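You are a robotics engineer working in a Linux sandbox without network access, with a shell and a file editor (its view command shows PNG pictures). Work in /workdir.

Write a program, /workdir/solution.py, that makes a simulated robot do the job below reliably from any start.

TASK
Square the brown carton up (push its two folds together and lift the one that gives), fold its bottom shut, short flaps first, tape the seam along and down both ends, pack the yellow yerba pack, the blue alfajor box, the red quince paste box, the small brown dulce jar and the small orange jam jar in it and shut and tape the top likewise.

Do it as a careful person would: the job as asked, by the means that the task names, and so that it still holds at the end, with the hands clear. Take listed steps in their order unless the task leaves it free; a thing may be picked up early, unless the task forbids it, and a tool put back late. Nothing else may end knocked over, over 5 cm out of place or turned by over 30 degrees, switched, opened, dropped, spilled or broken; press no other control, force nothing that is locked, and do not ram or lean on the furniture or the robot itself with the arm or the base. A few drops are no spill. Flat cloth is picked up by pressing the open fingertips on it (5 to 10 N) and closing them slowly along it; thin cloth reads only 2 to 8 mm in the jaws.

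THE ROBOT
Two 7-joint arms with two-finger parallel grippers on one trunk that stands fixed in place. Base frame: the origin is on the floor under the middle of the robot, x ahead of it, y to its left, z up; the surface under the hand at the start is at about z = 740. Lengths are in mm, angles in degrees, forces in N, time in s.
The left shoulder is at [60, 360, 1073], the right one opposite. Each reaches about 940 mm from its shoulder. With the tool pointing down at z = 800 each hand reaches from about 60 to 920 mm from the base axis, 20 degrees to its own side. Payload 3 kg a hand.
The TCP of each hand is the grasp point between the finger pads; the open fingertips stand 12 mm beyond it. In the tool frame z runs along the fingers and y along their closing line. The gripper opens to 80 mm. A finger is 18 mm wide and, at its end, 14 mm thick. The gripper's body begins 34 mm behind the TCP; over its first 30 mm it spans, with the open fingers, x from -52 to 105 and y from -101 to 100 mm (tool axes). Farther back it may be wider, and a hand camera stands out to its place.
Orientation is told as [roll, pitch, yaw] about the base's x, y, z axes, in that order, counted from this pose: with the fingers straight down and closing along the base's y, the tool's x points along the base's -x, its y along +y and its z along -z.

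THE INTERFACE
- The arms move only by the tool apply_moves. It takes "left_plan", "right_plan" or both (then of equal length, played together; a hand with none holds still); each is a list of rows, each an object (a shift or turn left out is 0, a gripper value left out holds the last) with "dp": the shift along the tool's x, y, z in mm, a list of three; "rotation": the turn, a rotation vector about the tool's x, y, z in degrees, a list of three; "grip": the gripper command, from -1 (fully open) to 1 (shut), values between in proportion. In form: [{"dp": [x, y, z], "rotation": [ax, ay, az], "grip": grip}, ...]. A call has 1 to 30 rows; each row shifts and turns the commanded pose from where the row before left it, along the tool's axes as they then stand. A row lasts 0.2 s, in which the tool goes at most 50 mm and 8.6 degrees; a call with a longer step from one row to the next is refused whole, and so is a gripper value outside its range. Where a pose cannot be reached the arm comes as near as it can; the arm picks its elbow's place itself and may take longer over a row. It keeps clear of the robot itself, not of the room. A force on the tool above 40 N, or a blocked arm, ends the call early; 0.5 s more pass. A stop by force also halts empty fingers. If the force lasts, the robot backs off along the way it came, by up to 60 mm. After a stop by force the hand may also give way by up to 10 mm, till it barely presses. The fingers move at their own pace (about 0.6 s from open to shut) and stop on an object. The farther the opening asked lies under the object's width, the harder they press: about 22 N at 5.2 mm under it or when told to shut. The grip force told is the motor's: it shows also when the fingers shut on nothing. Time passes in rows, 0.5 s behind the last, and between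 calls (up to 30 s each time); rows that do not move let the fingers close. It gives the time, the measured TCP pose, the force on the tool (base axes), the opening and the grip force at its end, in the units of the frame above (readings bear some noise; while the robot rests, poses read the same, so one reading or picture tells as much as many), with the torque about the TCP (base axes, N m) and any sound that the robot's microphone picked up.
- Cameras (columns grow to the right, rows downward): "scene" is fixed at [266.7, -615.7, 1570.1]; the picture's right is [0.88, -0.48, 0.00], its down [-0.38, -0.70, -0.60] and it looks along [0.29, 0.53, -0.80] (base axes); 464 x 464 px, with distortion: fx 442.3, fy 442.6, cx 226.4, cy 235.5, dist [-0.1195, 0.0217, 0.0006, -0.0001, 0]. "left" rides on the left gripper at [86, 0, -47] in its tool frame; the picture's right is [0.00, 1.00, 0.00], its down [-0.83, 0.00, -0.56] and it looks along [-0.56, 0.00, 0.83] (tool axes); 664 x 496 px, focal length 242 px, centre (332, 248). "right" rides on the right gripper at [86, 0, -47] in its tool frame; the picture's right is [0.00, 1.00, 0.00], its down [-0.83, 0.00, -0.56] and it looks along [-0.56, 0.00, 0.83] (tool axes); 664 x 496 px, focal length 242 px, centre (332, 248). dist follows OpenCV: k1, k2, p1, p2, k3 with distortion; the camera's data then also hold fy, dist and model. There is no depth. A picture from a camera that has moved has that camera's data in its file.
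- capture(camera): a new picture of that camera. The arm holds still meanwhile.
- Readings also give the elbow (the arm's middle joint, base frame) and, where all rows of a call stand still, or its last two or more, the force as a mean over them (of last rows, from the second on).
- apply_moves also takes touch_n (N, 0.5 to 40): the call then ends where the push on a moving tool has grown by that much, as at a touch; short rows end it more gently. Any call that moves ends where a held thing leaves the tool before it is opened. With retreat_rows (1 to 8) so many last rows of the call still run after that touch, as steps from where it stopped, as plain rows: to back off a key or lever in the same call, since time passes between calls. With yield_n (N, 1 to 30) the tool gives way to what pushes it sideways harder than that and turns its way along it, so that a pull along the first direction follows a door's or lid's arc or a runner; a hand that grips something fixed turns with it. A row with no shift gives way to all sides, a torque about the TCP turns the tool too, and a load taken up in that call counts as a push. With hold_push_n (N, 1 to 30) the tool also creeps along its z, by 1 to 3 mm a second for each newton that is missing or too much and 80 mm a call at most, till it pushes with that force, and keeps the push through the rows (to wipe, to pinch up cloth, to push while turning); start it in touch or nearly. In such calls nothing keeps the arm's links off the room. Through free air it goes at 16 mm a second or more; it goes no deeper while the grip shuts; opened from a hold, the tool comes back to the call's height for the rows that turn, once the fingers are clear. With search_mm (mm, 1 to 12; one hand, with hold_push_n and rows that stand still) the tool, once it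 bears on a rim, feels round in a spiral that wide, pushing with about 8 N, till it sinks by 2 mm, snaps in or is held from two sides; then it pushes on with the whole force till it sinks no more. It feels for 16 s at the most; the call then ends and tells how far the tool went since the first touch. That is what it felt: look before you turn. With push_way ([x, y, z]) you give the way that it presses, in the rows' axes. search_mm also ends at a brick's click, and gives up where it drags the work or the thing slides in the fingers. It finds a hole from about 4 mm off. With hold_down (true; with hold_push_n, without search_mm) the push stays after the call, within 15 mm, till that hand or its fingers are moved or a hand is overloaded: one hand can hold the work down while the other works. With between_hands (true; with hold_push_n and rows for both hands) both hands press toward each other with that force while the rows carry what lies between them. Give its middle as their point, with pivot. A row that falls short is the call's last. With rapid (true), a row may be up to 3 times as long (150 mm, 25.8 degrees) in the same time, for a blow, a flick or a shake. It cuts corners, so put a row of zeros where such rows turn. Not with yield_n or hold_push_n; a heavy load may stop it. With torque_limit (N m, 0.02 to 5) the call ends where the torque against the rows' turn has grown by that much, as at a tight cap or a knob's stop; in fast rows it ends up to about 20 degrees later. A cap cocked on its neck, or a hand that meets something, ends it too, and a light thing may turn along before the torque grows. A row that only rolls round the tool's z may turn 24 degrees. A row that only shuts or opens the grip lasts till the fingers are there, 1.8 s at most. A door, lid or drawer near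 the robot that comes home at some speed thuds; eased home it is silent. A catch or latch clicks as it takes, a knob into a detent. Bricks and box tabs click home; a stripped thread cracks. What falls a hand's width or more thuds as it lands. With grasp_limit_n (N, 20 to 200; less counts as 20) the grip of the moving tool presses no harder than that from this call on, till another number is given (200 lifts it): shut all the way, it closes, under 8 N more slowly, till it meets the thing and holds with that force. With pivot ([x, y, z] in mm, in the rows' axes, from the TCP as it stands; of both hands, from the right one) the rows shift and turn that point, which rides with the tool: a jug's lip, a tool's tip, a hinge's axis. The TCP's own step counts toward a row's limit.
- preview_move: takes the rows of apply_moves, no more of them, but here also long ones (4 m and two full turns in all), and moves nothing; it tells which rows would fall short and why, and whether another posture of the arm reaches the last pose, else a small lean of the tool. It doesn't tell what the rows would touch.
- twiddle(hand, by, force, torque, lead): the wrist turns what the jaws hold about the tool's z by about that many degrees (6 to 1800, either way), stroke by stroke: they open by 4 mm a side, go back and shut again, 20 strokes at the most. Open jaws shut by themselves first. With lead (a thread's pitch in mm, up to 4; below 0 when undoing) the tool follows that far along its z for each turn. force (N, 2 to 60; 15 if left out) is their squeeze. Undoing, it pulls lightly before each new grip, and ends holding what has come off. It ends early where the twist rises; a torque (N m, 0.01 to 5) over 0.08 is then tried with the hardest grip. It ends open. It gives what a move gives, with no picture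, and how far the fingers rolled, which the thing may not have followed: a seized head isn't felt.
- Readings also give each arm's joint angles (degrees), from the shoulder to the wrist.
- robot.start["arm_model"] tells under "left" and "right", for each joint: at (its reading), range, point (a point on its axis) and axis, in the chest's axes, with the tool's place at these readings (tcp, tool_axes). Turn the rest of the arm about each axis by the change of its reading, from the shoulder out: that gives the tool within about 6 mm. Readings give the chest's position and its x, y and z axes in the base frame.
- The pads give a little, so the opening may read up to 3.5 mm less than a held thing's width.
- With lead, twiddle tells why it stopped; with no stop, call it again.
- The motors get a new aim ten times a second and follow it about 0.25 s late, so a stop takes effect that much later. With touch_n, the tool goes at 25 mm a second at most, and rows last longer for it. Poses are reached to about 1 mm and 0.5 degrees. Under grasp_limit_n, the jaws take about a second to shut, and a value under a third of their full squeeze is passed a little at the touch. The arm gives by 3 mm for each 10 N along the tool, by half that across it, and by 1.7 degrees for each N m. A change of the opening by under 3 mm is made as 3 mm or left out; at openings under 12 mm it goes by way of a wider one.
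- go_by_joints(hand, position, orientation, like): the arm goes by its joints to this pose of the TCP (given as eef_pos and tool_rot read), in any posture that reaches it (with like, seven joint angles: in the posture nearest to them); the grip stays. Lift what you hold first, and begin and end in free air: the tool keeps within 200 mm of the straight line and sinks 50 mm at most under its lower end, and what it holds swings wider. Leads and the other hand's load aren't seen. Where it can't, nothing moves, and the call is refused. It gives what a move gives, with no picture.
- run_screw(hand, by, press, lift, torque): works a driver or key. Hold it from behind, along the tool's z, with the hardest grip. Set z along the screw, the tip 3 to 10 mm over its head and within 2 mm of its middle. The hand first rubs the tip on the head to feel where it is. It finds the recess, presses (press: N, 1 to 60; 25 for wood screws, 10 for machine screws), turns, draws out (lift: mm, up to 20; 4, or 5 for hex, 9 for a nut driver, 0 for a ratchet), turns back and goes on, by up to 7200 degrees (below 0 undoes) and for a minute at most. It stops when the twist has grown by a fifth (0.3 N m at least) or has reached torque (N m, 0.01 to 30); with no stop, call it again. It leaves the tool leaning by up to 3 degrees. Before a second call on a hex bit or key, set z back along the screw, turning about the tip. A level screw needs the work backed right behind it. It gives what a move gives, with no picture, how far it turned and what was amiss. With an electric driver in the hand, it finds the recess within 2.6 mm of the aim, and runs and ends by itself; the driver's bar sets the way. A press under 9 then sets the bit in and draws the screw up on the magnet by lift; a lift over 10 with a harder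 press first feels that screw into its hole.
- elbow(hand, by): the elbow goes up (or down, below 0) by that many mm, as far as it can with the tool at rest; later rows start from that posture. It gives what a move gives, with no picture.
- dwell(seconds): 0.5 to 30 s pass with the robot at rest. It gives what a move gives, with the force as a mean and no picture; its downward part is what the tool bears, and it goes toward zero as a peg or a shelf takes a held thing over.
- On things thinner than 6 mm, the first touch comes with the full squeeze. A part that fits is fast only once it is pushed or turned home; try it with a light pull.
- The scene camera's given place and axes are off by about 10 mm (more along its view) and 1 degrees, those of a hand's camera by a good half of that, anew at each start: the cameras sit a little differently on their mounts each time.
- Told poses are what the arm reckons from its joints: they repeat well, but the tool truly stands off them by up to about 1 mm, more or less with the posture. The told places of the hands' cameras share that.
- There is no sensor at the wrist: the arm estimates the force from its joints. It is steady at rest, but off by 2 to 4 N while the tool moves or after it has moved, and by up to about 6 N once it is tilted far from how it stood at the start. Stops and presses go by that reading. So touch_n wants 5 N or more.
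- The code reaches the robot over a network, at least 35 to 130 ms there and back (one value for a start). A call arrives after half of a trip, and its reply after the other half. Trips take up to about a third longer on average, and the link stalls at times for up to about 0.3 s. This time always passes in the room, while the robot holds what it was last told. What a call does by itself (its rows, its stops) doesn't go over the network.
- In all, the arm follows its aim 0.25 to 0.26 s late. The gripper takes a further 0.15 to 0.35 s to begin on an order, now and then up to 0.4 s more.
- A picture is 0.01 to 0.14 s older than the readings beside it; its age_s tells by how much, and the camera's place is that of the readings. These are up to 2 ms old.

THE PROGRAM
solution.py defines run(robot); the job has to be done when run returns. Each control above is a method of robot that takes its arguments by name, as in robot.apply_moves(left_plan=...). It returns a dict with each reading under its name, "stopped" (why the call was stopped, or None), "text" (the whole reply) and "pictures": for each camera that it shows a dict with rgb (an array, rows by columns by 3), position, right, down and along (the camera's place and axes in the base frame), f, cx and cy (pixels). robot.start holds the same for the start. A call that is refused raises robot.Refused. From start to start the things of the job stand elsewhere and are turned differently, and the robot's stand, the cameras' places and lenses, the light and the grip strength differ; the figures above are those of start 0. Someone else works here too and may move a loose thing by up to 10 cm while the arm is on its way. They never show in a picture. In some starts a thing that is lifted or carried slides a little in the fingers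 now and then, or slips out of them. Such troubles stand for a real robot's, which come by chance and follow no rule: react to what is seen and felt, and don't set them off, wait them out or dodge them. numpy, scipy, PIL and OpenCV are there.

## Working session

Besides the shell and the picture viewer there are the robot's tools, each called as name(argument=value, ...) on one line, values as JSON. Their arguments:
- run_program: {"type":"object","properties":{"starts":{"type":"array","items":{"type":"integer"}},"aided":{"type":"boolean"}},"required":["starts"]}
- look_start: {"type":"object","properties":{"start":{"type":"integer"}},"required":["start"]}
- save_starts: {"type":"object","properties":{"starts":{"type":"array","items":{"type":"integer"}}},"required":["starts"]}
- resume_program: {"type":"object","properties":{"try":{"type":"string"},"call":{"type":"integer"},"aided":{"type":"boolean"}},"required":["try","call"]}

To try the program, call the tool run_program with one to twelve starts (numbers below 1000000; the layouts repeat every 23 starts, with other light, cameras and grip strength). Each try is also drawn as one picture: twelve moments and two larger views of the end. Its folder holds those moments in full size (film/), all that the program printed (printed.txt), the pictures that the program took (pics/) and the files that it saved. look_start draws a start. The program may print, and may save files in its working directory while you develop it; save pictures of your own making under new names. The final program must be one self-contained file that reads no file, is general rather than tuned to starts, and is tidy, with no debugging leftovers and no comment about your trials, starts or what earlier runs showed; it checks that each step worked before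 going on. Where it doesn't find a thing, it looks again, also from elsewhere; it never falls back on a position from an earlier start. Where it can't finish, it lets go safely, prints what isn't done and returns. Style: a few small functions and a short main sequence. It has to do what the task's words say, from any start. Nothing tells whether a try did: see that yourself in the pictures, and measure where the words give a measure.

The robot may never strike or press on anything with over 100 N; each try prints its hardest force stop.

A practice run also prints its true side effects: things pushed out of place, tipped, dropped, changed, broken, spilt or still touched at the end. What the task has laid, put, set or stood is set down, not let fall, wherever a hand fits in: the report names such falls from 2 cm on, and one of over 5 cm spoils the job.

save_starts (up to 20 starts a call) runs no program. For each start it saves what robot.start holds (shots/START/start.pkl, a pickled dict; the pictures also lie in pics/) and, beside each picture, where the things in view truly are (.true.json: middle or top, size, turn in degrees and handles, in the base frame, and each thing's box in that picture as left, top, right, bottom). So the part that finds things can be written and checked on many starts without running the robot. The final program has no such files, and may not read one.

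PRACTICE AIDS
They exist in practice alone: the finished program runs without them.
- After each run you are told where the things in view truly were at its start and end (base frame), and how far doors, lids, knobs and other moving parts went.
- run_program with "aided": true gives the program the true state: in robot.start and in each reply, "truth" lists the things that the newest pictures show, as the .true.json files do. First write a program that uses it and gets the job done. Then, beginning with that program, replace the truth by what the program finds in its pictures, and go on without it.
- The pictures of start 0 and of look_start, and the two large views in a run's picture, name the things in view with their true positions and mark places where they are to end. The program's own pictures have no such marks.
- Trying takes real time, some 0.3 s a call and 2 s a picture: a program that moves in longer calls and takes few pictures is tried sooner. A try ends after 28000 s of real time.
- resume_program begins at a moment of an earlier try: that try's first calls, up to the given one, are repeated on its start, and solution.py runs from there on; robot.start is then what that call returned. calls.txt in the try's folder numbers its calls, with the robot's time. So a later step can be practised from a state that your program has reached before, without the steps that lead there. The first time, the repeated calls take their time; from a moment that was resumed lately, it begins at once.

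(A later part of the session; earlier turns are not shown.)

```bash
cd /workdir/dev; cat src/b_cam.py src/c_things.py src/d_scene.py
```

```text
# ---------------------------------------------------------------- pictures

TABLE = 740.0
UNSEEN = 0.4                        # the likeness given to what a picture does not show
# hue, saturation and least brightness, once the table's colour is balanced
COLOURS = {'card': (25, 39, 0.39, 1.1, 0.12), 'red': (-15, 14, 0.35, 1.1, 0.12),
           'orange': (16, 28, 0.55, 1.1, 0.38), 'yellow': (41, 75, 0.45, 1.1, 0.12), 'green': (72, 160, 0.1, 0.6, 0.08),
           'blue': (185, 240, 0.14, 1.1, 0.1), 'white': (-999, 999, -1, 0.225, 0.45), 'pale': (20, 90, -1, 0.6, 0.35),
           'shaded white': (-999, 999, -1, 0.33, 0.2), 'shaded orange': (10, 28, 0.72, 1.1, 0.2)}


def box(xs, ys, zs):
    return np.array([(x, y, z) for x in xs for y in ys for z in zs], float)


def drum(x, y, radius, zs):
    return np.array([(x + radius * cos(a), y + radius * sin(a), z) for a in range(0, 360, 15) for z in zs])


def pick(image, spots, outside=UNSEEN):
    """The image's values at these pixel positions."""
    flat = spots.reshape(-1, 2).astype(np.float32)
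    rows = np.resize(flat, (len(flat) // 1000 + 1, 1000, 2))
    values = cv2.remap(image, rows, None, cv2.INTER_LINEAR, borderValue=outside)
    return values.reshape(-1, *image.shape[2:])[:len(flat)].reshape(spots.shape[:-1] + image.shape[2:])


class Camera:
    """What is known about a hand camera: the error of its mount and its colour balance."""

    def __init__(self):
        self.mount, self.gain = np.eye(4), np.ones(3)


class View:
    """A picture from a hand camera."""

    def __init__(self, camera, picture):
        self.camera, self.rgb = camera, np.asarray(picture['rgb'], np.uint8)
        self.focal, self.centre = picture['f'], np.array([picture['cx'], picture['cy']]) - 0.5
        self.told = shift(*picture['position'])
        self.told[:3, :3] = np.column_stack([picture['right'], picture['down'], picture['along']])
        self.smooth = cv2.GaussianBlur(self.rgb.astype(np.float32) / 255, (0, 0), 0.8)
        self.robot = self.hidden = np.zeros(self.rgb.shape[:2], np.uint8)

    @property
    def pose(self):
        return self.told @ self.camera.mount

    def project(self, points):
        pose = self.pose
        p = (points - pose[:3, 3]) @ pose[:3, :3]
        return self.centre + self.focal * p[..., :2] / np.maximum(p[..., 2:], 5)

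    def cover(self, parts):
        """The pixels that these convex parts cover."""
        mask = np.zeros_like(self.hidden)
        for points in parts:
            eighths = (8 * self.project(points)).clip(-1e5, 1e5).astype(np.int32)
            cv2.fillConvexPoly(mask, cv2.convexHull(eighths), 1, shift=3)
        return mask

    def mask_robot(self, parts, spheres):
        """Marks the pixels that show the robot, which is given as convex parts and balls."""
        self.robot = self.hidden = self.cover(parts)
        for (*centre, radius), depth in zip(spheres, apply(inv(self.pose), spheres[:, :3])[:, 2]):
            if depth > 1.2 * radius:
                size = self.focal * radius * norm(centre - self.pose[:3, 3]) / depth ** 2
                cv2.circle(self.robot, self.project(np.array(centre)).astype(int).tolist(), int(size), 1, -1)

    def likeness(self, colour):
        """How much each pixel has this colour, from 0 to 1."""
        balanced = self.smooth * self.camera.gain.astype(np.float32)
        hue, saturation, value = cv2.split(cv2.cvtColor(balanced, cv2.COLOR_RGB2HSV))
        hue, (h0, h1, s0, s1, v0) = wrap(hue - 120) + 120, COLOURS[colour]
        margin = np.minimum.reduce([(hue - h0) / 4, (h1 - hue) / 4, (saturation - s0) / 0.06, (s1 - saturation) / 0.06,
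                                    (value - v0) / 0.08])
        return np.where(self.hidden, UNSEEN, np.clip(0.5 + margin, 0, 1)).astype(np.float32)

    def features(self):
        """The rays to striking spots, and what each looks like."""
        keys, codes = cv2.SIFT_create(1500, contrastThreshold=0.015, enable_precise_upscale=True).detectAndCompute(
            cv2.cvtColor(self.rgb, cv2.COLOR_RGB2GRAY), 1 - self.hidden)
        spots = (np.array([k.pt for k in keys]) - self.centre) / self.focal
        return np.column_stack([spots, np.ones(len(spots))]), np.sqrt(codes / codes.sum(1, keepdims=True))


def ray_miss(a, rays_a, b, rays_b):
    """By how much (about pixels) the rays of two cameras miss each other."""
    between = inv(a) @ b
    essential = np.cross(between[:3, 3], between[:3, :3].T).T
    line_a, line_b = rays_b @ essential.T, rays_a @ essential
    return 240 * dot(rays_a, line_a) / np.hypot(norm(line_a[..., :2]), norm(line_b[..., :2]))


def calibrate(views, cameras):
    """Finds how the cameras really sit, from spots that the views share, and balances their colours on the table."""
    def residuals(x):
        for camera, error in zip(cameras, x.reshape(-1, 6)):
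            camera.mount = shift(*error[:3]) @ spin(error[3:] / 10)
        return np.concatenate([ray_miss(a.pose, p, b.pose, q) for a, p, b, q in matches] + [x / 15])

    found, x = [view.features() for view in views], np.zeros(6 * len(cameras))
    for gate, scale in ((14, 2), (4, 0.7), (1.5, 0.4)):
        matches = []
        for i, j in zip(*np.triu_indices(len(views), 1)):
            (p, codes_p), (q, codes_q) = found[i], found[j]
            unlike = np.sqrt(np.maximum(2 - 2 * codes_p @ codes_q.T, 0))
            unlike[np.abs(ray_miss(views[i].pose, p[:, None], views[j].pose, q[None])) > gate] = 2
            best, (first, second) = unlike.argmin(1), np.partition(unlike, 1, 1)[:, :2].T
            good = (first < 0.45) & (first < 0.75 * second) & (unlike.argmin(0)[best] == np.arange(len(p)))
            matches.append((views[i], p[good], views[j], q[best[good]]))
        x = least_squares(residuals, x, loss='cauchy', f_scale=scale).x
    residuals(x)
    top = box(range(300, 1000, 10), range(-750, 350, 10), [TABLE])
    for camera in cameras:
        rgb = np.vstack([pick(view.smooth, view.project(top), 0) for view in views if view.camera is camera])
        rgb = rgb[(rgb.min(1) > 0.25) & (rgb.max(1) < 0.94)]
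        tint = rgb / rgb[:, 1:2]
        camera.gain = [1.1, 1, 0.8] / np.median(tint[(np.abs(tint - [1.1, 1, 0.8]) < 0.1).all(1)], 0)


def search(views, maps, parts, starts):
    """The place (x, y, yaw) near one of the starts where the parts cover most of their colour, and their rims least."""
    def merit(places):
        turned = (points[:, 0] + 1j * points[:, 1]) * np.exp(1j * np.radians(places[..., 2:]))
        turned += places[..., :1] + 1j * places[..., 1:2]
        placed = np.stack(np.broadcast_arrays(turned.real, turned.imag, points[:, 2] + TABLE), -1)
        return sum(pick(likeness, view.project(placed)) for view, likeness in zip(views, maps)) @ weights

    rng, inner, outer = np.random.default_rng(0), [], []
    for points in parts:
        middle, (a, b) = points.mean(0), rng.choice(points, (2, 120 // len(parts)))
        inner += list(middle + 0.9 * (a + (b - a) * rng.random((len(a), 1)) - middle))
        upper = points[points[:, 2] >= middle[2]]
        outer += list(upper + 9 * unit((upper - middle) * [1, 1, 0]))
    points = np.array(inner + outer)
    weights = np.array([1 / len(inner)] * len(inner) + [-0.3 / len(outer)] * len(outer))
    best = starts[np.argsort(-merit(starts))[:24]]
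    for size in 0.7 ** np.arange(9):
        options = best[:, None] + size * rng.normal(0, (25, 25, 15), (len(best), 24, 3)) * (np.arange(24) > 0)[:, None]
        best = options[np.arange(len(best)), merit(options).argmax(1)]
    return best[merit(best).argmax()]


def outline(view, likeness, parts, reach):
    """Spots along the parts' outline: their two corners, share and normal, and where the picture has that edge."""
    rows, first = [], 0
    for points in parts:
        uv = view.project(points)
        hull = cv2.convexHull(uv.astype(np.float32), returnPoints=False).ravel()
        for i, j in zip(hull, np.roll(hull, -1)):
            n = min(int(norm(uv[j] - uv[i]) / 5) + 1, 40)
            rows += [(first + i, first + j, (k + 0.5) / n) for k in range(n) if norm(uv[j] - uv[i]) > 0.5]
        first += len(points)
    (i, j), share, corners = np.array(rows)[:, :2].T.astype(int), np.array(rows)[:, 2:], np.vstack(parts)
    spots = view.project(corners[i] + (corners[j] - corners[i]) * share)
    normal = unit(view.project(corners[j]) - view.project(corners[i]))[:, ::-1] * [1, -1]
    steps = np.arange(-reach - 2, reach + 2.1, 0.25)
    line = spots[:, None] + steps[:, None] * normal[:, None]
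    free = (pick(view.cover(parts), spots + 3 * normal, 1) == 0) & (pick(view.hidden, line, 1).max(1) == 0)
    colour, rgb = pick(likeness, line), pick(view.smooth, line)
    drop = colour[:, :-16] - colour[:, 16:]
    best = (drop * norm(rgb[:, 11:-5] - rgb[:, 5:-11])).argmax(1)
    offset = np.where(drop[np.arange(len(best)), best] > 0.35, steps[best + 8], np.nan)
    return [a[free] for a in (i, j, share, normal, dot(spots, normal) + offset)]


def fit(views, maps, model, state):
    """Fits a model's place (x, y, yaw) and shape to its outline. Also gives the share of the outline that agrees."""
    def parts(x): return [apply(place(*x[:2], TABLE, x[2]), points) for points in model(*x[3:])]

    def misses(x):
        corners = np.vstack(parts(x))
        return np.concatenate([dot(view.project(corners[i] + (corners[j] - corners[i]) * share), normal) - edge
                               for view, (i, j, share, normal, edge) in zip(views, outlines)])

    for reach, scale in ((12, 3), (8, 1.5), (4, 0.8), (3, 0.6)):
        outlines, start = [outline(view, likeness, parts(state), reach) for view, likeness in zip(views, maps)], state
        state = least_squares(lambda x: np.append(np.nan_to_num(misses(x)), (x - start) / 8), start,
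                              loss='cauchy', f_scale=scale).x
    return state, (np.abs(misses(state)) < 2).sum() / max(len(misses(state)), 30)


def unfold(views, maps, model, pose, shape):
    """The angles of a model's hinged parts at which it covers most of its colour."""
    def merit(angles):
        parts = [apply(pose, points) for points in model(*angles)]
        return sum((likeness[view.cover(parts) > 0] - 0.5).sum() for view, likeness in zip(views, maps))

    for k in range(len(shape)):
        options = [np.array(shape) + change * np.eye(len(shape))[k] for change in range(-120, 121, 10)]
        shape = max(options, key=lambda angles: merit(angles) - 3 * abs(angles[k] - shape[k]))
    return shape


def likely_places(views, maps, parts, area, yaw, turn):
    """Random places (x, y, yaw) of the area, most of them where the parts' middle would show their colour."""
    rng, middle = np.random.default_rng(0), np.vstack(parts).mean(0)
    points = np.insert(area, 2, TABLE + middle[2], 1)
    chance = sum(pick(likeness, view.project(points)) for view, likeness in zip(views, maps)).astype(float) ** 6
    yaws = yaw + rng.uniform(-turn, turn, 2500)
    spots = rng.choice(area, 2500, p=chance / chance.sum())
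    spots = spots - np.outer(cos(yaws), middle[:2]) - np.outer(sin(yaws), [-middle[1], middle[0]])
    return np.column_stack([spots, yaws])


def locate(views, colour, model, guess, shape, area=None, turn=90):
    """Finds a thing near the guessed pose or, given an area's (x, y), anywhere: pose, shape and how well it fits."""
    def better(*fits): return max(fits, key=lambda found: found[1])
    maps, parts, known = [view.likeness(colour) for view in views], model(*shape), [*guess[:2, 3], heading(guess)]
    if area is None:
        options = [search(views, maps, parts, known + np.random.default_rng(0).normal(0, (20, 20, 8), (200, 3))), known]
    else:
        options = [search(views, maps, parts, likely_places(views, maps, parts, area, known[2], turn))]
    state, quality = better(*(fit(views, maps, model, np.append(option, shape)) for option in options))
    if len(shape) and quality < 0.8:
        shape = unfold(views, maps, model, place(*state[:2], TABLE, state[2]), state[3:])
        state, quality = better((state, quality), fit(views, maps, model, np.append(state[:3], shape)))
    return place(*state[:2], TABLE, state[2]), wrap(state[3:]), quality


# ---------------------------------------------------------------- the things, as convex parts above the table

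# the colour that is looked for, length, width and height, in the order of packing
GOODS = {'yerba pack': ('yellow', 115, 55, 60), 'alfajor box': ('blue', 110, 52, 52), 'quince box': ('red', 75, 32, 45),
         'dulce jar': ('white', 51, 51, 68), 'jam jar': ('orange', 51, 51, 68)}
TRAY_FLOOR = 5
BOTTOM_UP, UPRIGHT = 181, 101       # the height of the walls' upper edge


def tube_parts(angle):
    """The carton on a long wall, opened by the angle; y points to the fold that stays down, x to the top flaps."""
    def walls(half, inset):
        rise = shift(0, -160 * cos(angle), 160 * sin(angle))
        frames = ((shift(0, 120, 3.5) @ rx(180), 240), (shift(0, -120, 3.5) @ rx(180 - angle), 160),
                  (rise @ shift(0, -120, 3.5), 240), (rise @ shift(0, 120, 3.5) @ rx(-angle), 160))
        return np.vstack([apply(frame, box((-half, half), (inset, length - inset), (0, 3.5)))
                          for frame, length in frames])
    return [walls(130.5, 3), walls(50.5, 0)]


def standing(height):
    """The standing carton, x along it, by how far its upper flaps are folded in: left, right, far and near."""
    def ring(long, short, zs):
        return np.vstack([box((-long, long), (-83.3, 83.3), zs), box((-123, 123), (-short, short), zs)])

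    def parts(*angles):
        hinges = ((0, 81.75, 117.5, 0.5), (180, 81.75, 117.5, 0.5), (-90, 122, 77, -3), (90, 122, 77, -3))
        return [np.vstack([ring(119.5, 80, (height - UPRIGHT, height)), ring(113, 76, [0])])] + [
            apply(rz(yaw) @ shift(0, out, height + up) @ rx(angle), box((-half, half), (-1.75, 1.75), (0, 81)))
            for (yaw, out, half, up), angle in zip(hinges, angles)]
    return parts


class Thing:
    """Something on the table: its colour, the parts that have it, the boxes to keep clear of, and where it was seen."""

    def __init__(self, name, colour, model, boxes=None, shape=(), turn=90):
        self.name, self.colour, self.model, self.fixed, self.shape, self.turn = name, colour, model, boxes, shape, turn
        self.pose, self.on_table = None, False
        self.home = None                            # from where it was taken, until it is put back

    def boxes(self):
        corners = np.vstack(self.model(*self.shape))
        local = self.fixed or [(np.eye(4), *zip(corners.min(0), corners.max(0)))]
        return [(self.pose @ frame, *spans) for frame, *spans in local]

    def middle(self):
        return np.mean([apply(frame, box(*spans)) for frame, *spans in self.boxes()], (0, 1))


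def good(name):
    colour, length, width, height = GOODS[name]
    top, half = TRAY_FLOOR + height, np.array([[-length, length], [-width, width]]) / 2
    if length > width:
        shown, boxes = box(*half - [-0.7, 0.7], (TRAY_FLOOR + 1, top - 1)), [(np.eye(4), *half, (0, top))]
    else:
        shown = drum(0, 0, width / 2 - 1, (top - (4 if colour == 'white' else 28), top - 2.5))
        boxes = [(rz(yaw), half[0], 0.42 * half[1], (0, top)) for yaw in range(0, 180, 45)]
    return Thing(name, colour, lambda: [shown], boxes, turn=90 * (length > width))


def inventory():
    gun = [box((-152, -23.8), (-27, -7), (16, 44)), drum(36.3, 9.3, 38, (53.4, 53.9))]
    tray = [np.vstack([drum(x, y, 15, (0, 12)) for x in (-85, 85) for y in (-135, 135)])]
    return [Thing('carton', 'card', tube_parts, shape=(2,), turn=50),
            Thing('leaflet', 'white', lambda: [apply(ry(36), box((0, 2), (-210, 210), (0, 328)))],
                  [(ry(36), (0, 60), (-210, 210), (0, 328))], turn=20),
            Thing('tape gun', 'red', lambda: gun,
                  [(np.eye(4), (-153, -20), (-30, -4), (0, 45)), (np.eye(4), (-19, 89), (-45, 63), (0, 58)),
                   (np.eye(4), (80, 153), (-63, 10), (0, 58))]),
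            *map(good, GOODS),
            Thing('tray', 'green', lambda: tray)]


# ---------------------------------------------------------------- knowing where things are

# places of the left and the right camera for looking round: x, y, z, yaw and pitch of the hand
LOOKOUTS = [((400, 200, 1250, 0, 15), (400, -300, 1250, 0, 15)),
            ((580, 20, 1200, 70, 0), (560, -600, 1200, 90, 10)),
            ((580, 200, 1170, 0, 15), (500, -600, 1170, 0, 15)),
            ((600, 400, 1200, -90, 10), (540, -130, 1200, -70, 0)),
            ((520, 100, 1180, -40, -10), (520, -400, 1180, 10, -12)),
            ((380, 180, 1130, -30, -10), (380, -330, 1130, 20, -10))]


class Scene:
    """The robot's idea of the table and of what is on it."""

    def __init__(self, rig):
        self.rig, self.cameras = rig, {hand: Camera() for hand in HANDS}
        self.things = {thing.name: thing for thing in inventory()}
        self.carton, self.gun = self.things['carton'], self.things['tape gun']
        self.edge, self.top = 250, TABLE + 220      # until it is surveyed, the table counts as full
        self.held = {}                              # hand: the thing, the hand's poses at and over it, and its width

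    def others(self, *left_out):
        return [thing for thing in self.things.values() if thing.on_table and thing not in left_out]

    def blocks(self, *left_out, table=True):
        top = [block(np.eye(4), (self.edge, 1400), (-1100, 600), (600, self.top))]
        return top * table + [block(*extent) for thing in self.others(*left_out) for extent in thing.boxes()]

    def look(self, hand):
        """A picture from a hand's camera, with its own fingers and the other arm masked."""
        rig, other = self.rig, other_hand(hand)
        view = View(self.cameras[hand], rig.robot.capture(camera=hand)['pictures'][hand])
        gap = rig.opening[hand] / 2
        own = [np.vstack([box((-11, 11), side * (gap + np.array([-3, 17])), [14]),
                          box((-13, 15), side * (gap + np.array([-3, 30])), [-38])]) for side in (-1, 1)]
        centres, radii = balls(other, rig.q[other], rig.load[other])
        view.mask_robot([apply(rig.pose[hand], points) for points in own + [box((-20, 0), (-100, 100), (-36, -34))]],
                        np.column_stack([centres, radii + 12]))
        return view

    def look_round(self):
        views = []
        for places in LOOKOUTS:
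            poses = [place(x, y, z, yaw) @ ry(pitch) @ DOWN @ shift(-86, 0, 47) for x, y, z, yaw, pitch in places]
            self.rig.travel([(40, {hand: [pose] for hand, pose in zip(HANDS, poses)})], self.blocks())
            views += [self.look(hand) for hand in HANDS]
        return views

    def survey(self):
        """Calibrates the cameras, and finds the table's front edge and all things."""
        self.rig.grip(HANDS, 80)
        views = self.look_round()
        calibrate(views, list(self.cameras.values()))
        lines = box(range(120, 600, 2), range(-700, 300, 20), [TABLE]).reshape(240, -1, 3)
        pale = sum(pick(view.likeness('pale'), view.project(lines)) for view in views).mean(1)
        self.edge = 126 + 2 * int(np.argmax(pale[6:] - pale[:-6]))
        for thing in self.things.values():
            self.find(thing, views)
        self.top = TABLE

    def watch(self, thing, hands=HANDS, turn=0):
        """Pictures of a thing from above and from the side of each hand."""
        x, y, z = thing.middle()
        wide, height, plan = thing is self.carton, max(2 * z - TABLE + 90, TABLE + 320), {}
        for hand in hands:
            yaw = {'left': -110, 'right': 70}[hand] * wide + turn
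            poses = [place(x, y, height, yaw + aside) @ shift(-60 - 170 * wide - back) @ ry(-15 * wide) @ DOWN
                     for back in (0, 100) for aside in (0, 20, -20, 40, -40, 60, -60)]
            plan[hand] = [next((pose for pose in poses if margin_of(hand, [pose], self.blocks()) > 12), poses[0])]
        self.approach([(40, plan)], 80)
        return [self.look(hand) for hand in hands]

    def spot(self, thing, views, anywhere):
        """Fits a thing to the views, leaving out what other things hide."""
        for view in views:
            def distance(item): return norm(item.middle() - view.pose[:3, 3])
            screens = [other for other in self.others(thing) if other.middle()[2] > TABLE + 12
                       and (anywhere or distance(other) < distance(thing))]
            corners = [apply(frame, box(*spans)) for other in screens for frame, *spans in other.boxes()]
            view.hidden = view.robot | view.cover(corners)
        area = box(range(self.edge - 20, self.edge + 780, 6), range(-950, 450, 6), [0])[:, :2] if anywhere else None
        guess = np.eye(4) if thing.pose is None else thing.pose
        pose, shape, quality = locate(views, thing.colour, thing.model, guess, thing.shape, area, thing.turn)
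        return pose if thing.turn else shift(*pose[:3, 3]), shape, quality

    def find(self, thing, views=None, hands=HANDS):
        """Brings a thing's place and shape up to date, looking again from elsewhere if need be. Returns the views."""
        for turn in (0, 30, -30, None):
            if turn != 0 or not views:
                views = self.look_round() if thing.pose is None or turn is None else self.watch(thing, hands, turn)
            found = [] if thing.pose is None else [self.spot(thing, views, False)]
            if not found or found[0][2] < 0.6:
                found.append(self.spot(thing, views, True))
            pose, shape, quality = max(found, key=lambda result: result[2])
            if quality > (0.25 if thing.name == 'leaflet' else 0.45):
                thing.pose, thing.shape, thing.on_table = pose, shape, True
                return views
        raise Trouble(f'the {thing.name} is not to be found')

    def expect(self, pose=None, model=None, shape=None):
        """Looks for the carton as a step should have left it. Returns the views."""
        carton = self.carton
        before = carton.pose, carton.model, carton.shape
        after = [old if new is None else new for old, new in zip(before, (pose, model, shape))]
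        carton.pose, carton.model, carton.shape = after
        try:
            return self.find(carton)
        except Trouble:
            carton.pose, carton.model, carton.shape = before
            raise

    def approach(self, strokes, opening, *touched, kept=(), then=()):
        """Takes the hands round everything to where the strokes begin; empty ones are set to the opening."""
        empty = [hand for hand in joined(strokes) if hand not in (*kept, *self.held)]
        if empty:
            self.rig.grip(empty, opening)
        self.rig.travel(strokes, self.blocks(), self.blocks(*touched), kept, then)

    def reach(self, strokes, opening):
        """Approaches the carton, and makes sure that it has not been moved meanwhile."""
        carton, seen = self.carton, self.carton.pose
        self.approach(strokes, opening, carton)
        views = [self.look(hand) for hand in HANDS]
        pose, _, quality = self.spot(carton, views, False)
        if quality < 0.4:
            pose, _, quality = self.spot(carton, views, True)
        if quality > 0.4 and apart(pose, seen) > 12:
            self.find(carton)
            require(apart(carton.pose, seen) < 8, 'the carton has been moved')
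            self.approach(strokes, opening, carton)

    def choose_site(self, places, costs, tasks, spheres, slide=None):
        """The best of the places (x, y, yaw) for tasks in the carton's frame: clear of all things, and in reach."""
        def margins(site):
            if slide is not None:
                way = [blend(self.carton.pose, site, f) for f in np.linspace(0, 1, 9)]
                gaps = [least_gap(swept([pose], slide), things) for pose in way]
                yield 30 + 3 * (min(gaps) - min(gaps[0], 10))
            for k, strokes in enumerate(list(tasks)):       # the task that turned a place down last is tried first
                tasks.insert(0, tasks.pop(k))
                yield 1.5 * best_courses(at(site, strokes), everything)[0] + 3

        things, everything = self.blocks(self.carton, table=False) + BODY[1:], self.blocks(self.carton)
        spheres = np.vstack([spheres] + [swept(poses, HAND_BALLS) for task in tasks for poses in joined(task).values()])
        sites = [place(x, y, TABLE, yaw) for x, y, yaw in places]
        hopes = np.array([min(least_gap(swept([site], spheres), things), 30) for site in sites]) - costs
        best, chosen = -999, None
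        for k in np.argsort(-hopes):
            value = hopes[k]
            for margin in margins(sites[k]) if value > best else ():
                value = min(value, margin - costs[k])
                if value <= best:
                    break
            if value > best:
                best, chosen = value, sites[k]
        return chosen
```

```bash
cd /workdir/dev; cat src/e_plans.py src/x_dev.py
```

```text
# ---------------------------------------------------------------- strokes, mostly in the carton's frame

def skin(parts):
    """Balls without size all over convex parts."""
    points = [a + (b - a) * f for corners in parts for a in corners[::2] for b in corners[1::2]
              for f in np.linspace(0, 1, 9)]
    return np.insert(np.unique(np.round(np.array(points) / 10) * 10, axis=0), 3, 0, 1)


def drag_strokes(start, end):
    """The open right fingertips press on the flat carton and draw it along."""
    way = [blend(start, end, f) @ shift(0, -80, 22) @ DOWN for f in np.linspace(0, 1, 5)]
    return [(25, {'right': [raised(way[0], 90), raised(way[0], 12)]}), (2, {'right': way[:1]}),
            (10, {'right': way[1:]}), (40, {'right': [raised(way[-1], 90)]})]


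def slid(angle):
    """How far the lower wall is pushed along while the carton opens by this angle."""
    return 60 * (1 - cos(min(angle, 90)))


def stop_pose(angle, gap=0, up=0):
    """The edges of both left fingertips against the fold that stays on the table."""
    lean = max(3, angle - 58)
    return shift(0, 120 - slid(angle) + gap, 1.9 + 22 * sin(lean) + up) @ rx(-lean) @ rz(-90) @ DOWN @ shift(9, 0, -12)


def straddle(angle, gap=0, up=0):
    """The outer finger of the open right hand behind the fold that rises, the inner one over the wall next to it."""
    press = np.interp(angle, (45, 75, 90, 110, 150), (0.5, 3, 5, 4, -1))
    height = 160 * sin(max(angle, 2)) + 3.5 - press + up
    return shift(0, -120 - slid(angle) - 160 * cos(angle) - gap, height) @ rx(8) @ DOWN @ shift(0, 40, -12)


def squaring_strokes(start):
    """Both folds are pushed together and one is lifted; then the right hand takes it past square, so that it stays."""
    def both(*stations): return {'left': [stop_pose(*s) for s in stations], 'right': [straddle(*s) for s in stations]}
    push = [(0, -1), (2, -7), (6, -8), (15, -5), (30, -3), (45, -1.5), (60, 0), (75, 0), (85, 0), (93, 0)]
    return at(shift(0, slid(start)), [
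        (25, both((start, 12, 100), (start, 12, 14))), (5, both((start, 12), *(s for s in push if s[0] >= start))),
        (20, {'left': [stop_pose(93, 25, 25), stop_pose(80, 70, 130), stop_pose(70, 150, 230)]}),
        (6, {'right': [straddle(a) for a in (100, 110, 122)]}), (2.5, {'right': [straddle(a) for a in (127, 132)]}),
        (8, {'right': [straddle(a, 0, 2.5) for a in (120, 110, 100, 90)] + [straddle(80, 0, 8), straddle(75, 10, 12)]}),
        (40, {'right': [straddle(75, 10, 110)]})])


def turning_strokes(start, end, size, contact, roll, turn):
    """The fingertips of both hands clamp a box of this size, carry it while turning it about y, and set it down."""
    def tip(angle, gap):
        lean = 14 * cos(angle)
        wall = shift(0, size[1] / 2 + gap + 9 * abs(sin(lean)))
        return wall @ ry(angle) @ rx(lean - 90) @ rz(90) @ DOWN @ shift(0, 0, -12)

    def clamp(*stations):
        frames = [blend(start, end, f) @ shift(*apply(shift(0, 0, z) @ ry(turn * f), (0, 0, contact)))
                  for f, z, _ in stations]
        return pair(frames, [tip(roll + turn * f, gap) for f, _, gap in stations])

    first, top, last = size[2] / 2, np.hypot(size[0], size[2]) / 2 + 15, size[0 if turn == 90 else 2] / 2
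    near, away, press = clamp((0, first, 22)), clamp((1, last - 1, 22)), -4.5
    return [(40, {hand: [raised(near[hand][0], 130), *near[hand]] for hand in HANDS}), (8, clamp((0, first, 6))),
            (3, clamp((0, first, press))), (15, clamp((0, top, press))),
            (20, clamp(*((f, top, press) for f in np.linspace(0, 1, 13)), (1, last + 8, press))),
            (3, clamp((1, last - 1, press))), (6, away), (40, {hand: [raised(away[hand][0], 130)] for hand in HANDS})]


def standing_up_strokes(tube, angle, end):
    start = tube @ shift(0, -115 * cos(angle) / sin(angle))
    return turning_strokes(start, end @ rz(-90), (260, 247, 167), 32, -45, 90)


def flipping_strokes():
    return turning_strokes(np.eye(4), np.eye(4), (247, 167, 184), 25, -180, 180)


def shifting_strokes(start, end, diagonal=1, camera=0):
    """The open fingers of both hands close in on two opposite corners, and slide the shut carton along."""
    def cage(*stations):
        return {hand: [blend(start, end, f) @ rz(yaw) @ corner @ place(gap - 31, 0, up, camera + yaw) @ DOWN
                       for f, gap, up in stations] for hand, yaw in zip(HANDS, (0, 180))}

    corner = place(123.5 * diagonal, 83.5, BOTTOM_UP - 10, 90 - 45 * diagonal)
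    return [(25, cage((0, 25, 100), (0, 25, 0))), (6, cage((0, 1.5, 0))),
            (12, cage(*((f, 1.5, 0) for f in np.linspace(0, 1, 9)))), (20, cage((1, 25, 0), (1, 25, 100)))]


def sliding_strokes(start, end, height, camera):
    """The left hand pinches a standing long flap and slides the carton along."""
    way = [blend(start, end, f) @ shift(0, 81.75, height + 62) @ rz(camera) @ DOWN for f in np.linspace(0, 1, 9)]
    return [(20, {'left': [raised(way[0], 70), way[0]]}), (15, {'left': way[1:]}),
            (30, {'left': [raised(way[-1], 70)]})]


def on_flap(half, hinge, r, angle, across=0):
    """A point on the outside of the flap that is hinged at y = half and folded in by the angle."""
    return shift(across, half, hinge) @ rx(angle) @ shift(0, 2, r) @ rx(-angle)


def end_push(r, angle, lean, height, across, yaw, pitch):
    """The inner finger of the open hand on the short flap at the end to which y points."""
    tip = on_flap(121.5, height - 2, r, angle, across) @ rx(-lean)
    return tip @ shift(0, 50) @ rz(yaw) @ ry(pitch) @ DOWN @ shift(0, 0, -11)


def bridge(angle):
    """The outer finger of the open hand on a short top flap, the other one reaching over the middle."""
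    tip = on_flap(121.5, UPRIGHT - 2, 70 + max(angle, 0) / 30, angle, -50)
    return tip @ shift(0, -41 - angle / 15) @ ry(6) @ DOWN @ shift(8, 0, -11)


def side_push(r, angle, height, lean):
    """Both fingertips on the left long flap."""
    edge = np.interp(angle, (30, 90), (9, -7))
    return on_flap(81.75, height + 2, r, angle) @ rx(-lean) @ rz(-90) @ DOWN @ shift(edge, 0, -11)


def bottom_ends_strokes():
    """The short bottom flaps go far in, so that they stay down by themselves."""
    stations = ((60, -30, 30), (55, 0, 30), (55, 30, 30), (48, 50, 30), (48, 70, 30), (48, 90, 30), (45, 120, 30),
                (42, 130, 25), (38, 140, 20), (35, 150, 15))
    way = [end_push(*station, BOTTOM_UP, -10, 180, 0) for station in stations]
    return [(25, pair(rz(-90), [raised(way[0], 110), way[0]])), (6, pair(rz(-90), way[1:])),
            (1, pair(rz(-90), [shift(0, 2.5) @ way[-1]])),
            (10, pair(rz(-90), way[-2:4:-1] + [shift(0, 30, 110) @ way[3]]))]


def bottom_sides_strokes():
    """Both long bottom flaps are folded down on the short ones; they spring back halfway."""
    way = [side_push(r, a, BOTTOM_UP, 30) for r, a in ((60, -30), (55, 0), (55, 30), (52, 60), (48, 80), (48, 91))]
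    return [(25, pair(np.eye(4), [raised(way[0], 90), way[0]])), (7, pair(np.eye(4), way[1:])),
            (12, pair(np.eye(4), way[-2:1:-1] + [shift(0, 50, 90) @ way[2]]))]


def spreading_strokes():
    """Fingertips inside the long top flaps bend them outwards."""
    def inside(angle):
        tip = shift(0, 81.75, UPRIGHT + 2) @ rx(-angle) @ shift(0, -2, 58)
        return tip @ rx(angle - 18) @ rz(-90) @ DOWN @ shift(-9, 0, -12)

    return [(20, pair(np.eye(4), [shift(0, 80, 90) @ inside(-12), raised(inside(-12), 50), inside(-12)])),
            (7, pair(np.eye(4), [inside(a) for a in np.linspace(0, 68, 6)])),
            (15, pair(np.eye(4), [inside(34), inside(5), raised(inside(5), 90)]))]


def top_ends_strokes():
    """The left hand folds the far short flap and comes down on the near one, which the right hand folds and leaves."""
    stations = ((-18, -18, 66, -20), (0, 0, 66, -20), (20, 20, 64, -16), (40, 40, 60, -10), (40, 70, 52, -3),
                (40, 97, 45, 4), (65, 97, 45, 4), (88, 97, 45, 4))
    plan = {'left': [rz(-90) @ bridge(far) for far, *_ in stations],
            'right': [rz(90) @ end_push(r, near, lean, UPRIGHT, -5, 0, -10) for _, near, r, lean in stations]}
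    return [(20, {hand: [raised(poses[0], 70), poses[0]] for hand, poses in plan.items()}), (7, part(plan, 1)),
            (10, {'right': [shift(*d) @ plan['right'][-1] for d in ((-10, -5, 30), (-20, -55, 75), (-20, -150, 115))]})]


def top_sides_strokes():
    """The right long flap takes the short ones over from the left hand, which then folds the other long flap.

    The fingertips rub down the flaps as they push, which keeps the carton from sliding away.
    """
    def pushes(lean, *stations):
        return [side_push(r, angle, UPRIGHT, lean) for r, angle in stations]

    def back(lean):
        return pushes(lean, (48, 70), (48, 50), (48, 30)) + [shift(0, 60, 100) @ side_push(58, 20, UPRIGHT, lean)]

    fold = (72, -50), (75, -30), (72, -10), (66, 10), (61, 30), (58, 45), (54, 70), (48, 89)
    right, left, held = [rz(180) @ pose for pose in pushes(42, *fold)], pushes(25, *fold), rz(-90) @ bridge(88)
    return [(25, {'right': [shift(0, -20, 90) @ right[0], right[0]]}), (8, {'right': right[1:6]}),
            (12, {'left': [shift(0, 10, 50) @ held, shift(0, 80, 130) @ held, raised(left[0], 90)]}),
            (8, {'right': right[6:]}), (8, {'left': left}),
            (12, {'left': back(25), 'right': [rz(180) @ pose for pose in back(42)]})]


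# the hand leans so that the handle lies against its camera; else the roll's weight would turn the gun in the fingers
GUN_GRASP = shift(-38, -17, 29) @ ry(-19) @ DOWN
GUN_BALLS = np.array([(-138, -17, 29, 20), (-100, -17, 29, 20), (35, 9, 29, 60), (95, -20, 29, 42),
                      (135, -42, 29, 36)], float)


def taping_strokes(height, press=0, longer=0):
    """The gun's roller goes up the far end, along the seam and down the near end, where the blade cuts the tape.

    On the ends the aim goes ever deeper, because the handle gives way in the fingers. The open left fingertips
    hold both long flaps down: first ahead of the gun and then, having let it by, behind it.
    """
    def gun(*stations):
        return {'right': [shift(x, 0, height + 3.75 + z) @ ry(90 - tilt) @ from_roller for x, z, tilt in stations]}

    def hold(*stations):
        return {'left': [shift(x, y, height + z) @ DOWN for x, y, z in stations]}

    from_roller = rx(90) @ shift(-141.5 - longer, 50.5, -29) @ GUN_GRASP
    return [*at(shift(-90, -150, 30), [(25, gun((150, 40, 0)))]),
            (25, hold((-80, 0, 100), (-80, 0, 70))), (8, hold((-80, 0, 7.75))),
            (20, gun((150, 40, 0), (150, -42, 0))), (6, gun((126 - press, -42, 0), (118 - press, -6, 0))),
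            (5, gun((118, 5, 0), (117, 21, 0), (108, 21, 0))), (1.5, gun((108, 2, 0))),
            (8, hold((-80, 0, 7.75))), (8, gun((102, 9.5, 0), (40, 9.5, 0))),
            (20, hold((-80, 0, 55), (-80, 0, 100), (-60, 190, 110))), (10, gun((-90, 8.5, 30), (-112, 5, 55))),
            (25, hold((60, 190, 110), (60, 50, 60), (60, 0, 35))), (8, hold((60, 0, 7.75))),
            (5, gun((-124, 5, 62), (-140, 3, 65), (-138, -8, 65))),
            (6, gun((press - 122, -12, 65), (press - 114, -40, 65))), (4, gun((press - 113, -42, 45))),
            (10, gun((-165, -40, 42), (-175, 30, 42))), (20, hold((60, 0, 35), (40, 60, 100)))]


# where each good is let down (x, tilt); how it may be held (y, pitch, side); from where to where the shut fingers then
# shove it (x, z, tilt), and how far they open to press it against the end
BOX_HOLDS = ((-8, 12, -1), (-8, 12, 1), (0, 25, -1), (0, 25, 1))
PACKING = {'yerba pack': ((-38, -22), BOX_HOLDS, ((0, 46, 0), (-12, 46, -8)), 80),
           'alfajor box': ((24, 10), ((-16, 8, -1), *BOX_HOLDS), ((-24, 51, -10), (14, 56, 0)), 64),
           'quince box': ((-24, -10), BOX_HOLDS, ((10, 41, 0), (-12, 41, 0)), 0),
           'dulce jar': ((12, 0), ((15, 18, -1), (-15, 6, 1)), (), 0),
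           'jam jar': ((12, 0), ((-44, -8, -1), (-44, -16, -1)), (), 0)}
GRIP_DEPTH = 5


def slot(x, z, tilt, y, pitch, side):
    """The left hand in the carton, closing along it; its camera is to the side, and the tilt swings the tips to x."""
    return shift(x, y * side, z) @ ry(-tilt) @ rz(-90 * side) @ ry(pitch) @ DOWN


def packing_strokes(name, hold):
    """A good goes into the carton and down to its floor; the hand leaves it, and rises to where it can look in."""
    (x, tilt), (_, _, width, height) = PACKING[name][0], GOODS[name]
    z = 3.5 + (height - GRIP_DEPTH) * cos(tilt) + width / 2 * abs(sin(tilt))
    entry = [(0, 120, 0)] if tilt else [(0, 145, 0), (x, 125, 0)]   # the hand's body is between the short flaps by then
    return [(20, {'left': [slot(*station, *hold) for station in [(0, 290, 0), *entry, (x, z + 14, tilt)]]}),
            (3, {'left': [slot(x, z - 4, tilt, *hold)]}),
            (15, {'left': [slot(x, z, tilt, *hold) @ shift(0, 0, -25), slot(x / 2, height + 40, 0, *hold)]}),
            (30, {'left': [slot(0, 120, 0, *hold), slot(0, 270, 0, 0, 18, hold[2])]})]


def shoving_strokes(name, hold):
    """The strokes of each push. The alfajor box may creep sideways on an inner flap's edge, so it gets two."""
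    (behind, against), side = PACKING[name][2], hold[2]
    first, *others = [(2, 17, side), (-16, 8, side)][::-side] if name == 'alfajor box' else [hold]
    way = [slot(*station, *first) for station in ((behind[0], GOODS[name][3] + 30, behind[2]), behind, against)]
    return [[(10, {'left': way[:2]}), (5, {'left': way[2:]})],
            *([(8, {'left': [slot(*against, *lane)]})] for lane in others)]


import json, pickle, base64, time, traceback
np.set_printoptions(suppress=True, precision=1, linewidth=200)
TRUE = {'carton': 'brown carton', 'leaflet': 'carton leaflet', 'tape gun': 'red tape gun', 'tray': 'green parts tray', 'yerba pack': 'yellow yerba pack', 'alfajor box': 'blue alfajor box',
        'quince box': 'red quince paste box', 'dulce jar': 'small brown dulce jar', 'jam jar': 'small orange jam jar'}
LOG = open('log.txt', 'w')
def log(*a): print(*a, file=LOG, flush=True)
class Spy:
    def __init__(self, robot, n):
        self.r, self.start, self.Refused, self.n, self.T, self.seen, self.pics = robot, robot.start, robot.Refused, n, {}, {}, {}
        self.note(robot.start); self.fmax = 0
    def note(self, rep):
        self.last = rep; self.grip = rep.get('right_grip_force', getattr(self, 'grip', 0))
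        for t in rep.get('truth', []): self.T[t['name']] = t; self.seen[t['name']] = self.n
    def __getattr__(self, name):
        def call(**k):
            self.n += 1
            try: rep = getattr(self.r, name)(**k)
            except self.Refused as e: log('REFUSED', self.n, name, str(e)[:200], {a: np.round(b).tolist() for a, b in k.items() if a in ('position', 'like')}); raise
            self.note(rep)
            if name == 'capture': self.pics[self.n] = dict(self.T)
            else:
                f = [np.round(rep[h + '_wrist_force']).astype(int).tolist() for h in HANDS]; self.fmax = max(self.fmax, *norm(np.array(f)))
                heard = [l for l in rep['text'].splitlines() if l.startswith('heard')]
                log(' ', self.n, name[:5], *[str(np.round(rep[h + '_joint angles']).astype(int).tolist()).replace(' ', '') for h in HANDS if h + '_plan' in k and name == 'apply_moves'], ''.join(h[0] for h in HANDS if h + '_plan' in k) or k.get('hand', ''), *[str(x).replace(' ', '') for x in f], rep['left_opening'], rep['right_opening'], (rep['stopped'] or '')[:150], *heard)
            return rep
        return call
def flaps(T):
    return ' '.join(n.split()[3][0].upper() + n.split()[2][0] + f"{t['now']:.0f}" for n, t in sorted(T.items(), key=lambda i: i[0].split()[::-1]) if n.startswith('brown carton') and n.endswith('flap') and 'now' in t) + \
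        ''.join(f" w{t['now']:.0f}" for n, t in T.items() if n == 'brown carton left wall' and 'now' in t)
_spot, _find = Scene.spot, Scene.find
def spot(self, thing, views, anywhere):
    RECORDS.append(dict(dump(self, 0), name=thing.name, anywhere=anywhere, truth=dict(self.rig.robot.T), seen=dict(self.rig.robot.seen), views=[v.tag for v in views]))
    r = _spot(self, thing, views, anywhere); self.qs.append(round(float(r[2]), 2)); return r
RECORDS, _look = [], Scene.look
def look(self, hand):
    v = _look(self, hand); v.tag = (len(self.rig.robot.pics), hand, cv2.imencode('.png', v.robot)[1].tobytes()); return v
Scene.look = look
def find(self, thing, views=None, hands=HANDS):
    self.qs = []; spy = self.rig.robot
    try: return _find(self, thing, views, hands)
    finally:
        t = spy.T.get(TRUE[thing.name]); err = ''
        if t and thing.pose is not None:
            d = apply(inv(thing.pose), t['centre'])[:2]; a = wrap(t['yaw'] - heading(thing.pose), 180)
            if thing.name == 'carton':
                if thing.model is tube_parts: a = wrap(a + 90, 180)
                else:
                    w = [apply(inv(thing.pose), spy.T[n]['centre'])[:2] for n in ('brown carton', 'brown carton back wall', 'brown carton left wall', 'brown carton right wall') if spy.n - spy.seen.get(n, -9) < 2]
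                    d = np.mean([p - np.sign(p) * ([0, 81.75] if abs(p[1]) > abs(p[0]) else [121.75, 0]) for p in w], 0) if w else d
            err = f"err {d} {0 if 'jar' in thing.name else a:.1f}" + (f" age{spy.n - spy.seen[t['name']]}" if spy.n - spy.seen[t['name']] > 1 else '')
        log('F', spy.n, thing.name, None if thing.pose is None else np.round([*thing.pose[:2, 3], heading(thing.pose)]), np.round(thing.shape) if len(thing.shape) else '', self.qs, err, flaps(spy.T) if thing.name == 'carton' else '')
Scene.spot, Scene.find = spot, find
_cs = Scene.choose_site
def cs(self, *a):
    s = _cs(self, *a); log('SITE', np.round([*s[:2, 3], heading(s)])); return s
Scene.choose_site = cs
_move = Rig.move
def _loud_move(self, plan, *a, **k):
    try: return _move(self, plan, *a, **k)
    except Trouble: log('TROUBLE', [l[:260] for l in self.reply['text'].splitlines() if 'short' in l or 'stop' in l][:2], self.q['left'].round(), self.q['right'].round(), [np.round(self.gaps(h, self.q[h][None], [])).ravel().tolist() for h in HANDS]); raise
Rig.move = _loud_move
def dump(scene, k):
    return dict(k=k, n=scene.rig.robot.n, edge=scene.edge, cams={h: (c.mount, c.gain) for h, c in scene.cameras.items()}, things={n: (t.pose if t.on_table or n == 'carton' else None, t.shape) for n, t in scene.things.items()},
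                last={n: t.pose for n, t in scene.things.items()}, height=None if scene.carton.model is tube_parts else scene.carton.model(0, 0, 0, 0)[0][:, 2].max(), aim=scene.rig.aim)
def restore(scene, S):
    scene.edge, scene.top = S['edge'], TABLE; scene.rig.aim = S['aim']
    for h, c in scene.cameras.items(): c.mount, c.gain = S['cams'][h]
    for n, t in scene.things.items(): t.pose, t.shape = S['things'][n]; t.on_table = t.pose is not None
    if S['height']: scene.carton.model = standing(int(S['height']))
def logged(f):
    def g(*a):
        r = f(*a); log('V', f.__name__, np.round(np.array(r, float), 2).tolist()); return r
    return g
tape_shares, seen_inside, edge_contrast = logged(tape_shares), logged(seen_inside), logged(edge_contrast)
def in_hand(rig):
    if not IN_HAND: return
    spy = rig.robot; spy.capture(camera='right'); t = spy.T['red tape gun']; G = inv(rig.pose['right'] @ inv(GUN_GRASP))
    log('G', spy.n, apply(G, t['centre']) - [0, 0, 29], apply(G, t['handles'][0]) - [-93, -17, 29], 'grip', spy.grip)
_follow = Rig.follow
def follow(self, strokes):
    heard = _follow(self, strokes)
    if len(self.load['right']) and any('right' in plan for _, plan in strokes): in_hand(self)
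    return heard
Rig.follow = follow
_reach = Scene.reach
def reach(self, *a):
    self.qs = []; _reach(self, *a); log('R', self.qs)
Scene.reach = reach
RESUME, LAST, IN_HAND = None, 99, True
def run(robot):
    S = RESUME and pickle.loads(base64.b64decode(RESUME))
    spy = Spy(robot, S['n'] if S else 0); scene = Scene(Rig(spy)); t0 = time.time()
    if S: restore(scene, S)
    def loud(step):
        def f(*a):
            try: step(*a)
            except Trouble as e: log('RETRY', spy.n, e); raise
        return f
    try:
        for k, (name, step, *details) in enumerate(STEPS):
            if S and k < S['k']: continue
            if k > LAST: break
            pickle.dump(dump(scene, k), open(f'state{k}.pkl', 'wb')); log('STEP', k, name, spy.n); spy.fmax = 0
            require(succeeds(scene, name, loud(step), *details), 'gave up')
            log('DONE', k, f'fmax {spy.fmax:.0f}')
        print('all done', spy.n, round(time.time() - t0))
    except Exception as e:
        log('FAILED', '' if isinstance(e, Trouble) else traceback.format_exc()[-900:]); print('failed at', name, spy.n, repr(e)[:200])
        for c in ('left', 'right', 'scene'): spy.capture(camera=c)
    open('npics.txt', 'w').write(str(len(spy.pics)))
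    pickle.dump(RECORDS, open('records.pkl', 'wb'))
_ts = taping_strokes
def taping_strokes(height, press=0, longer=0):
    if longer or press: log('L', press, round(longer, 1))
    return _ts(height, press, longer)
_take = take
def take(scene, thing):
    h = _take(scene, thing); log('H', thing.name, h, scene.rig.opening['left']); return h
```

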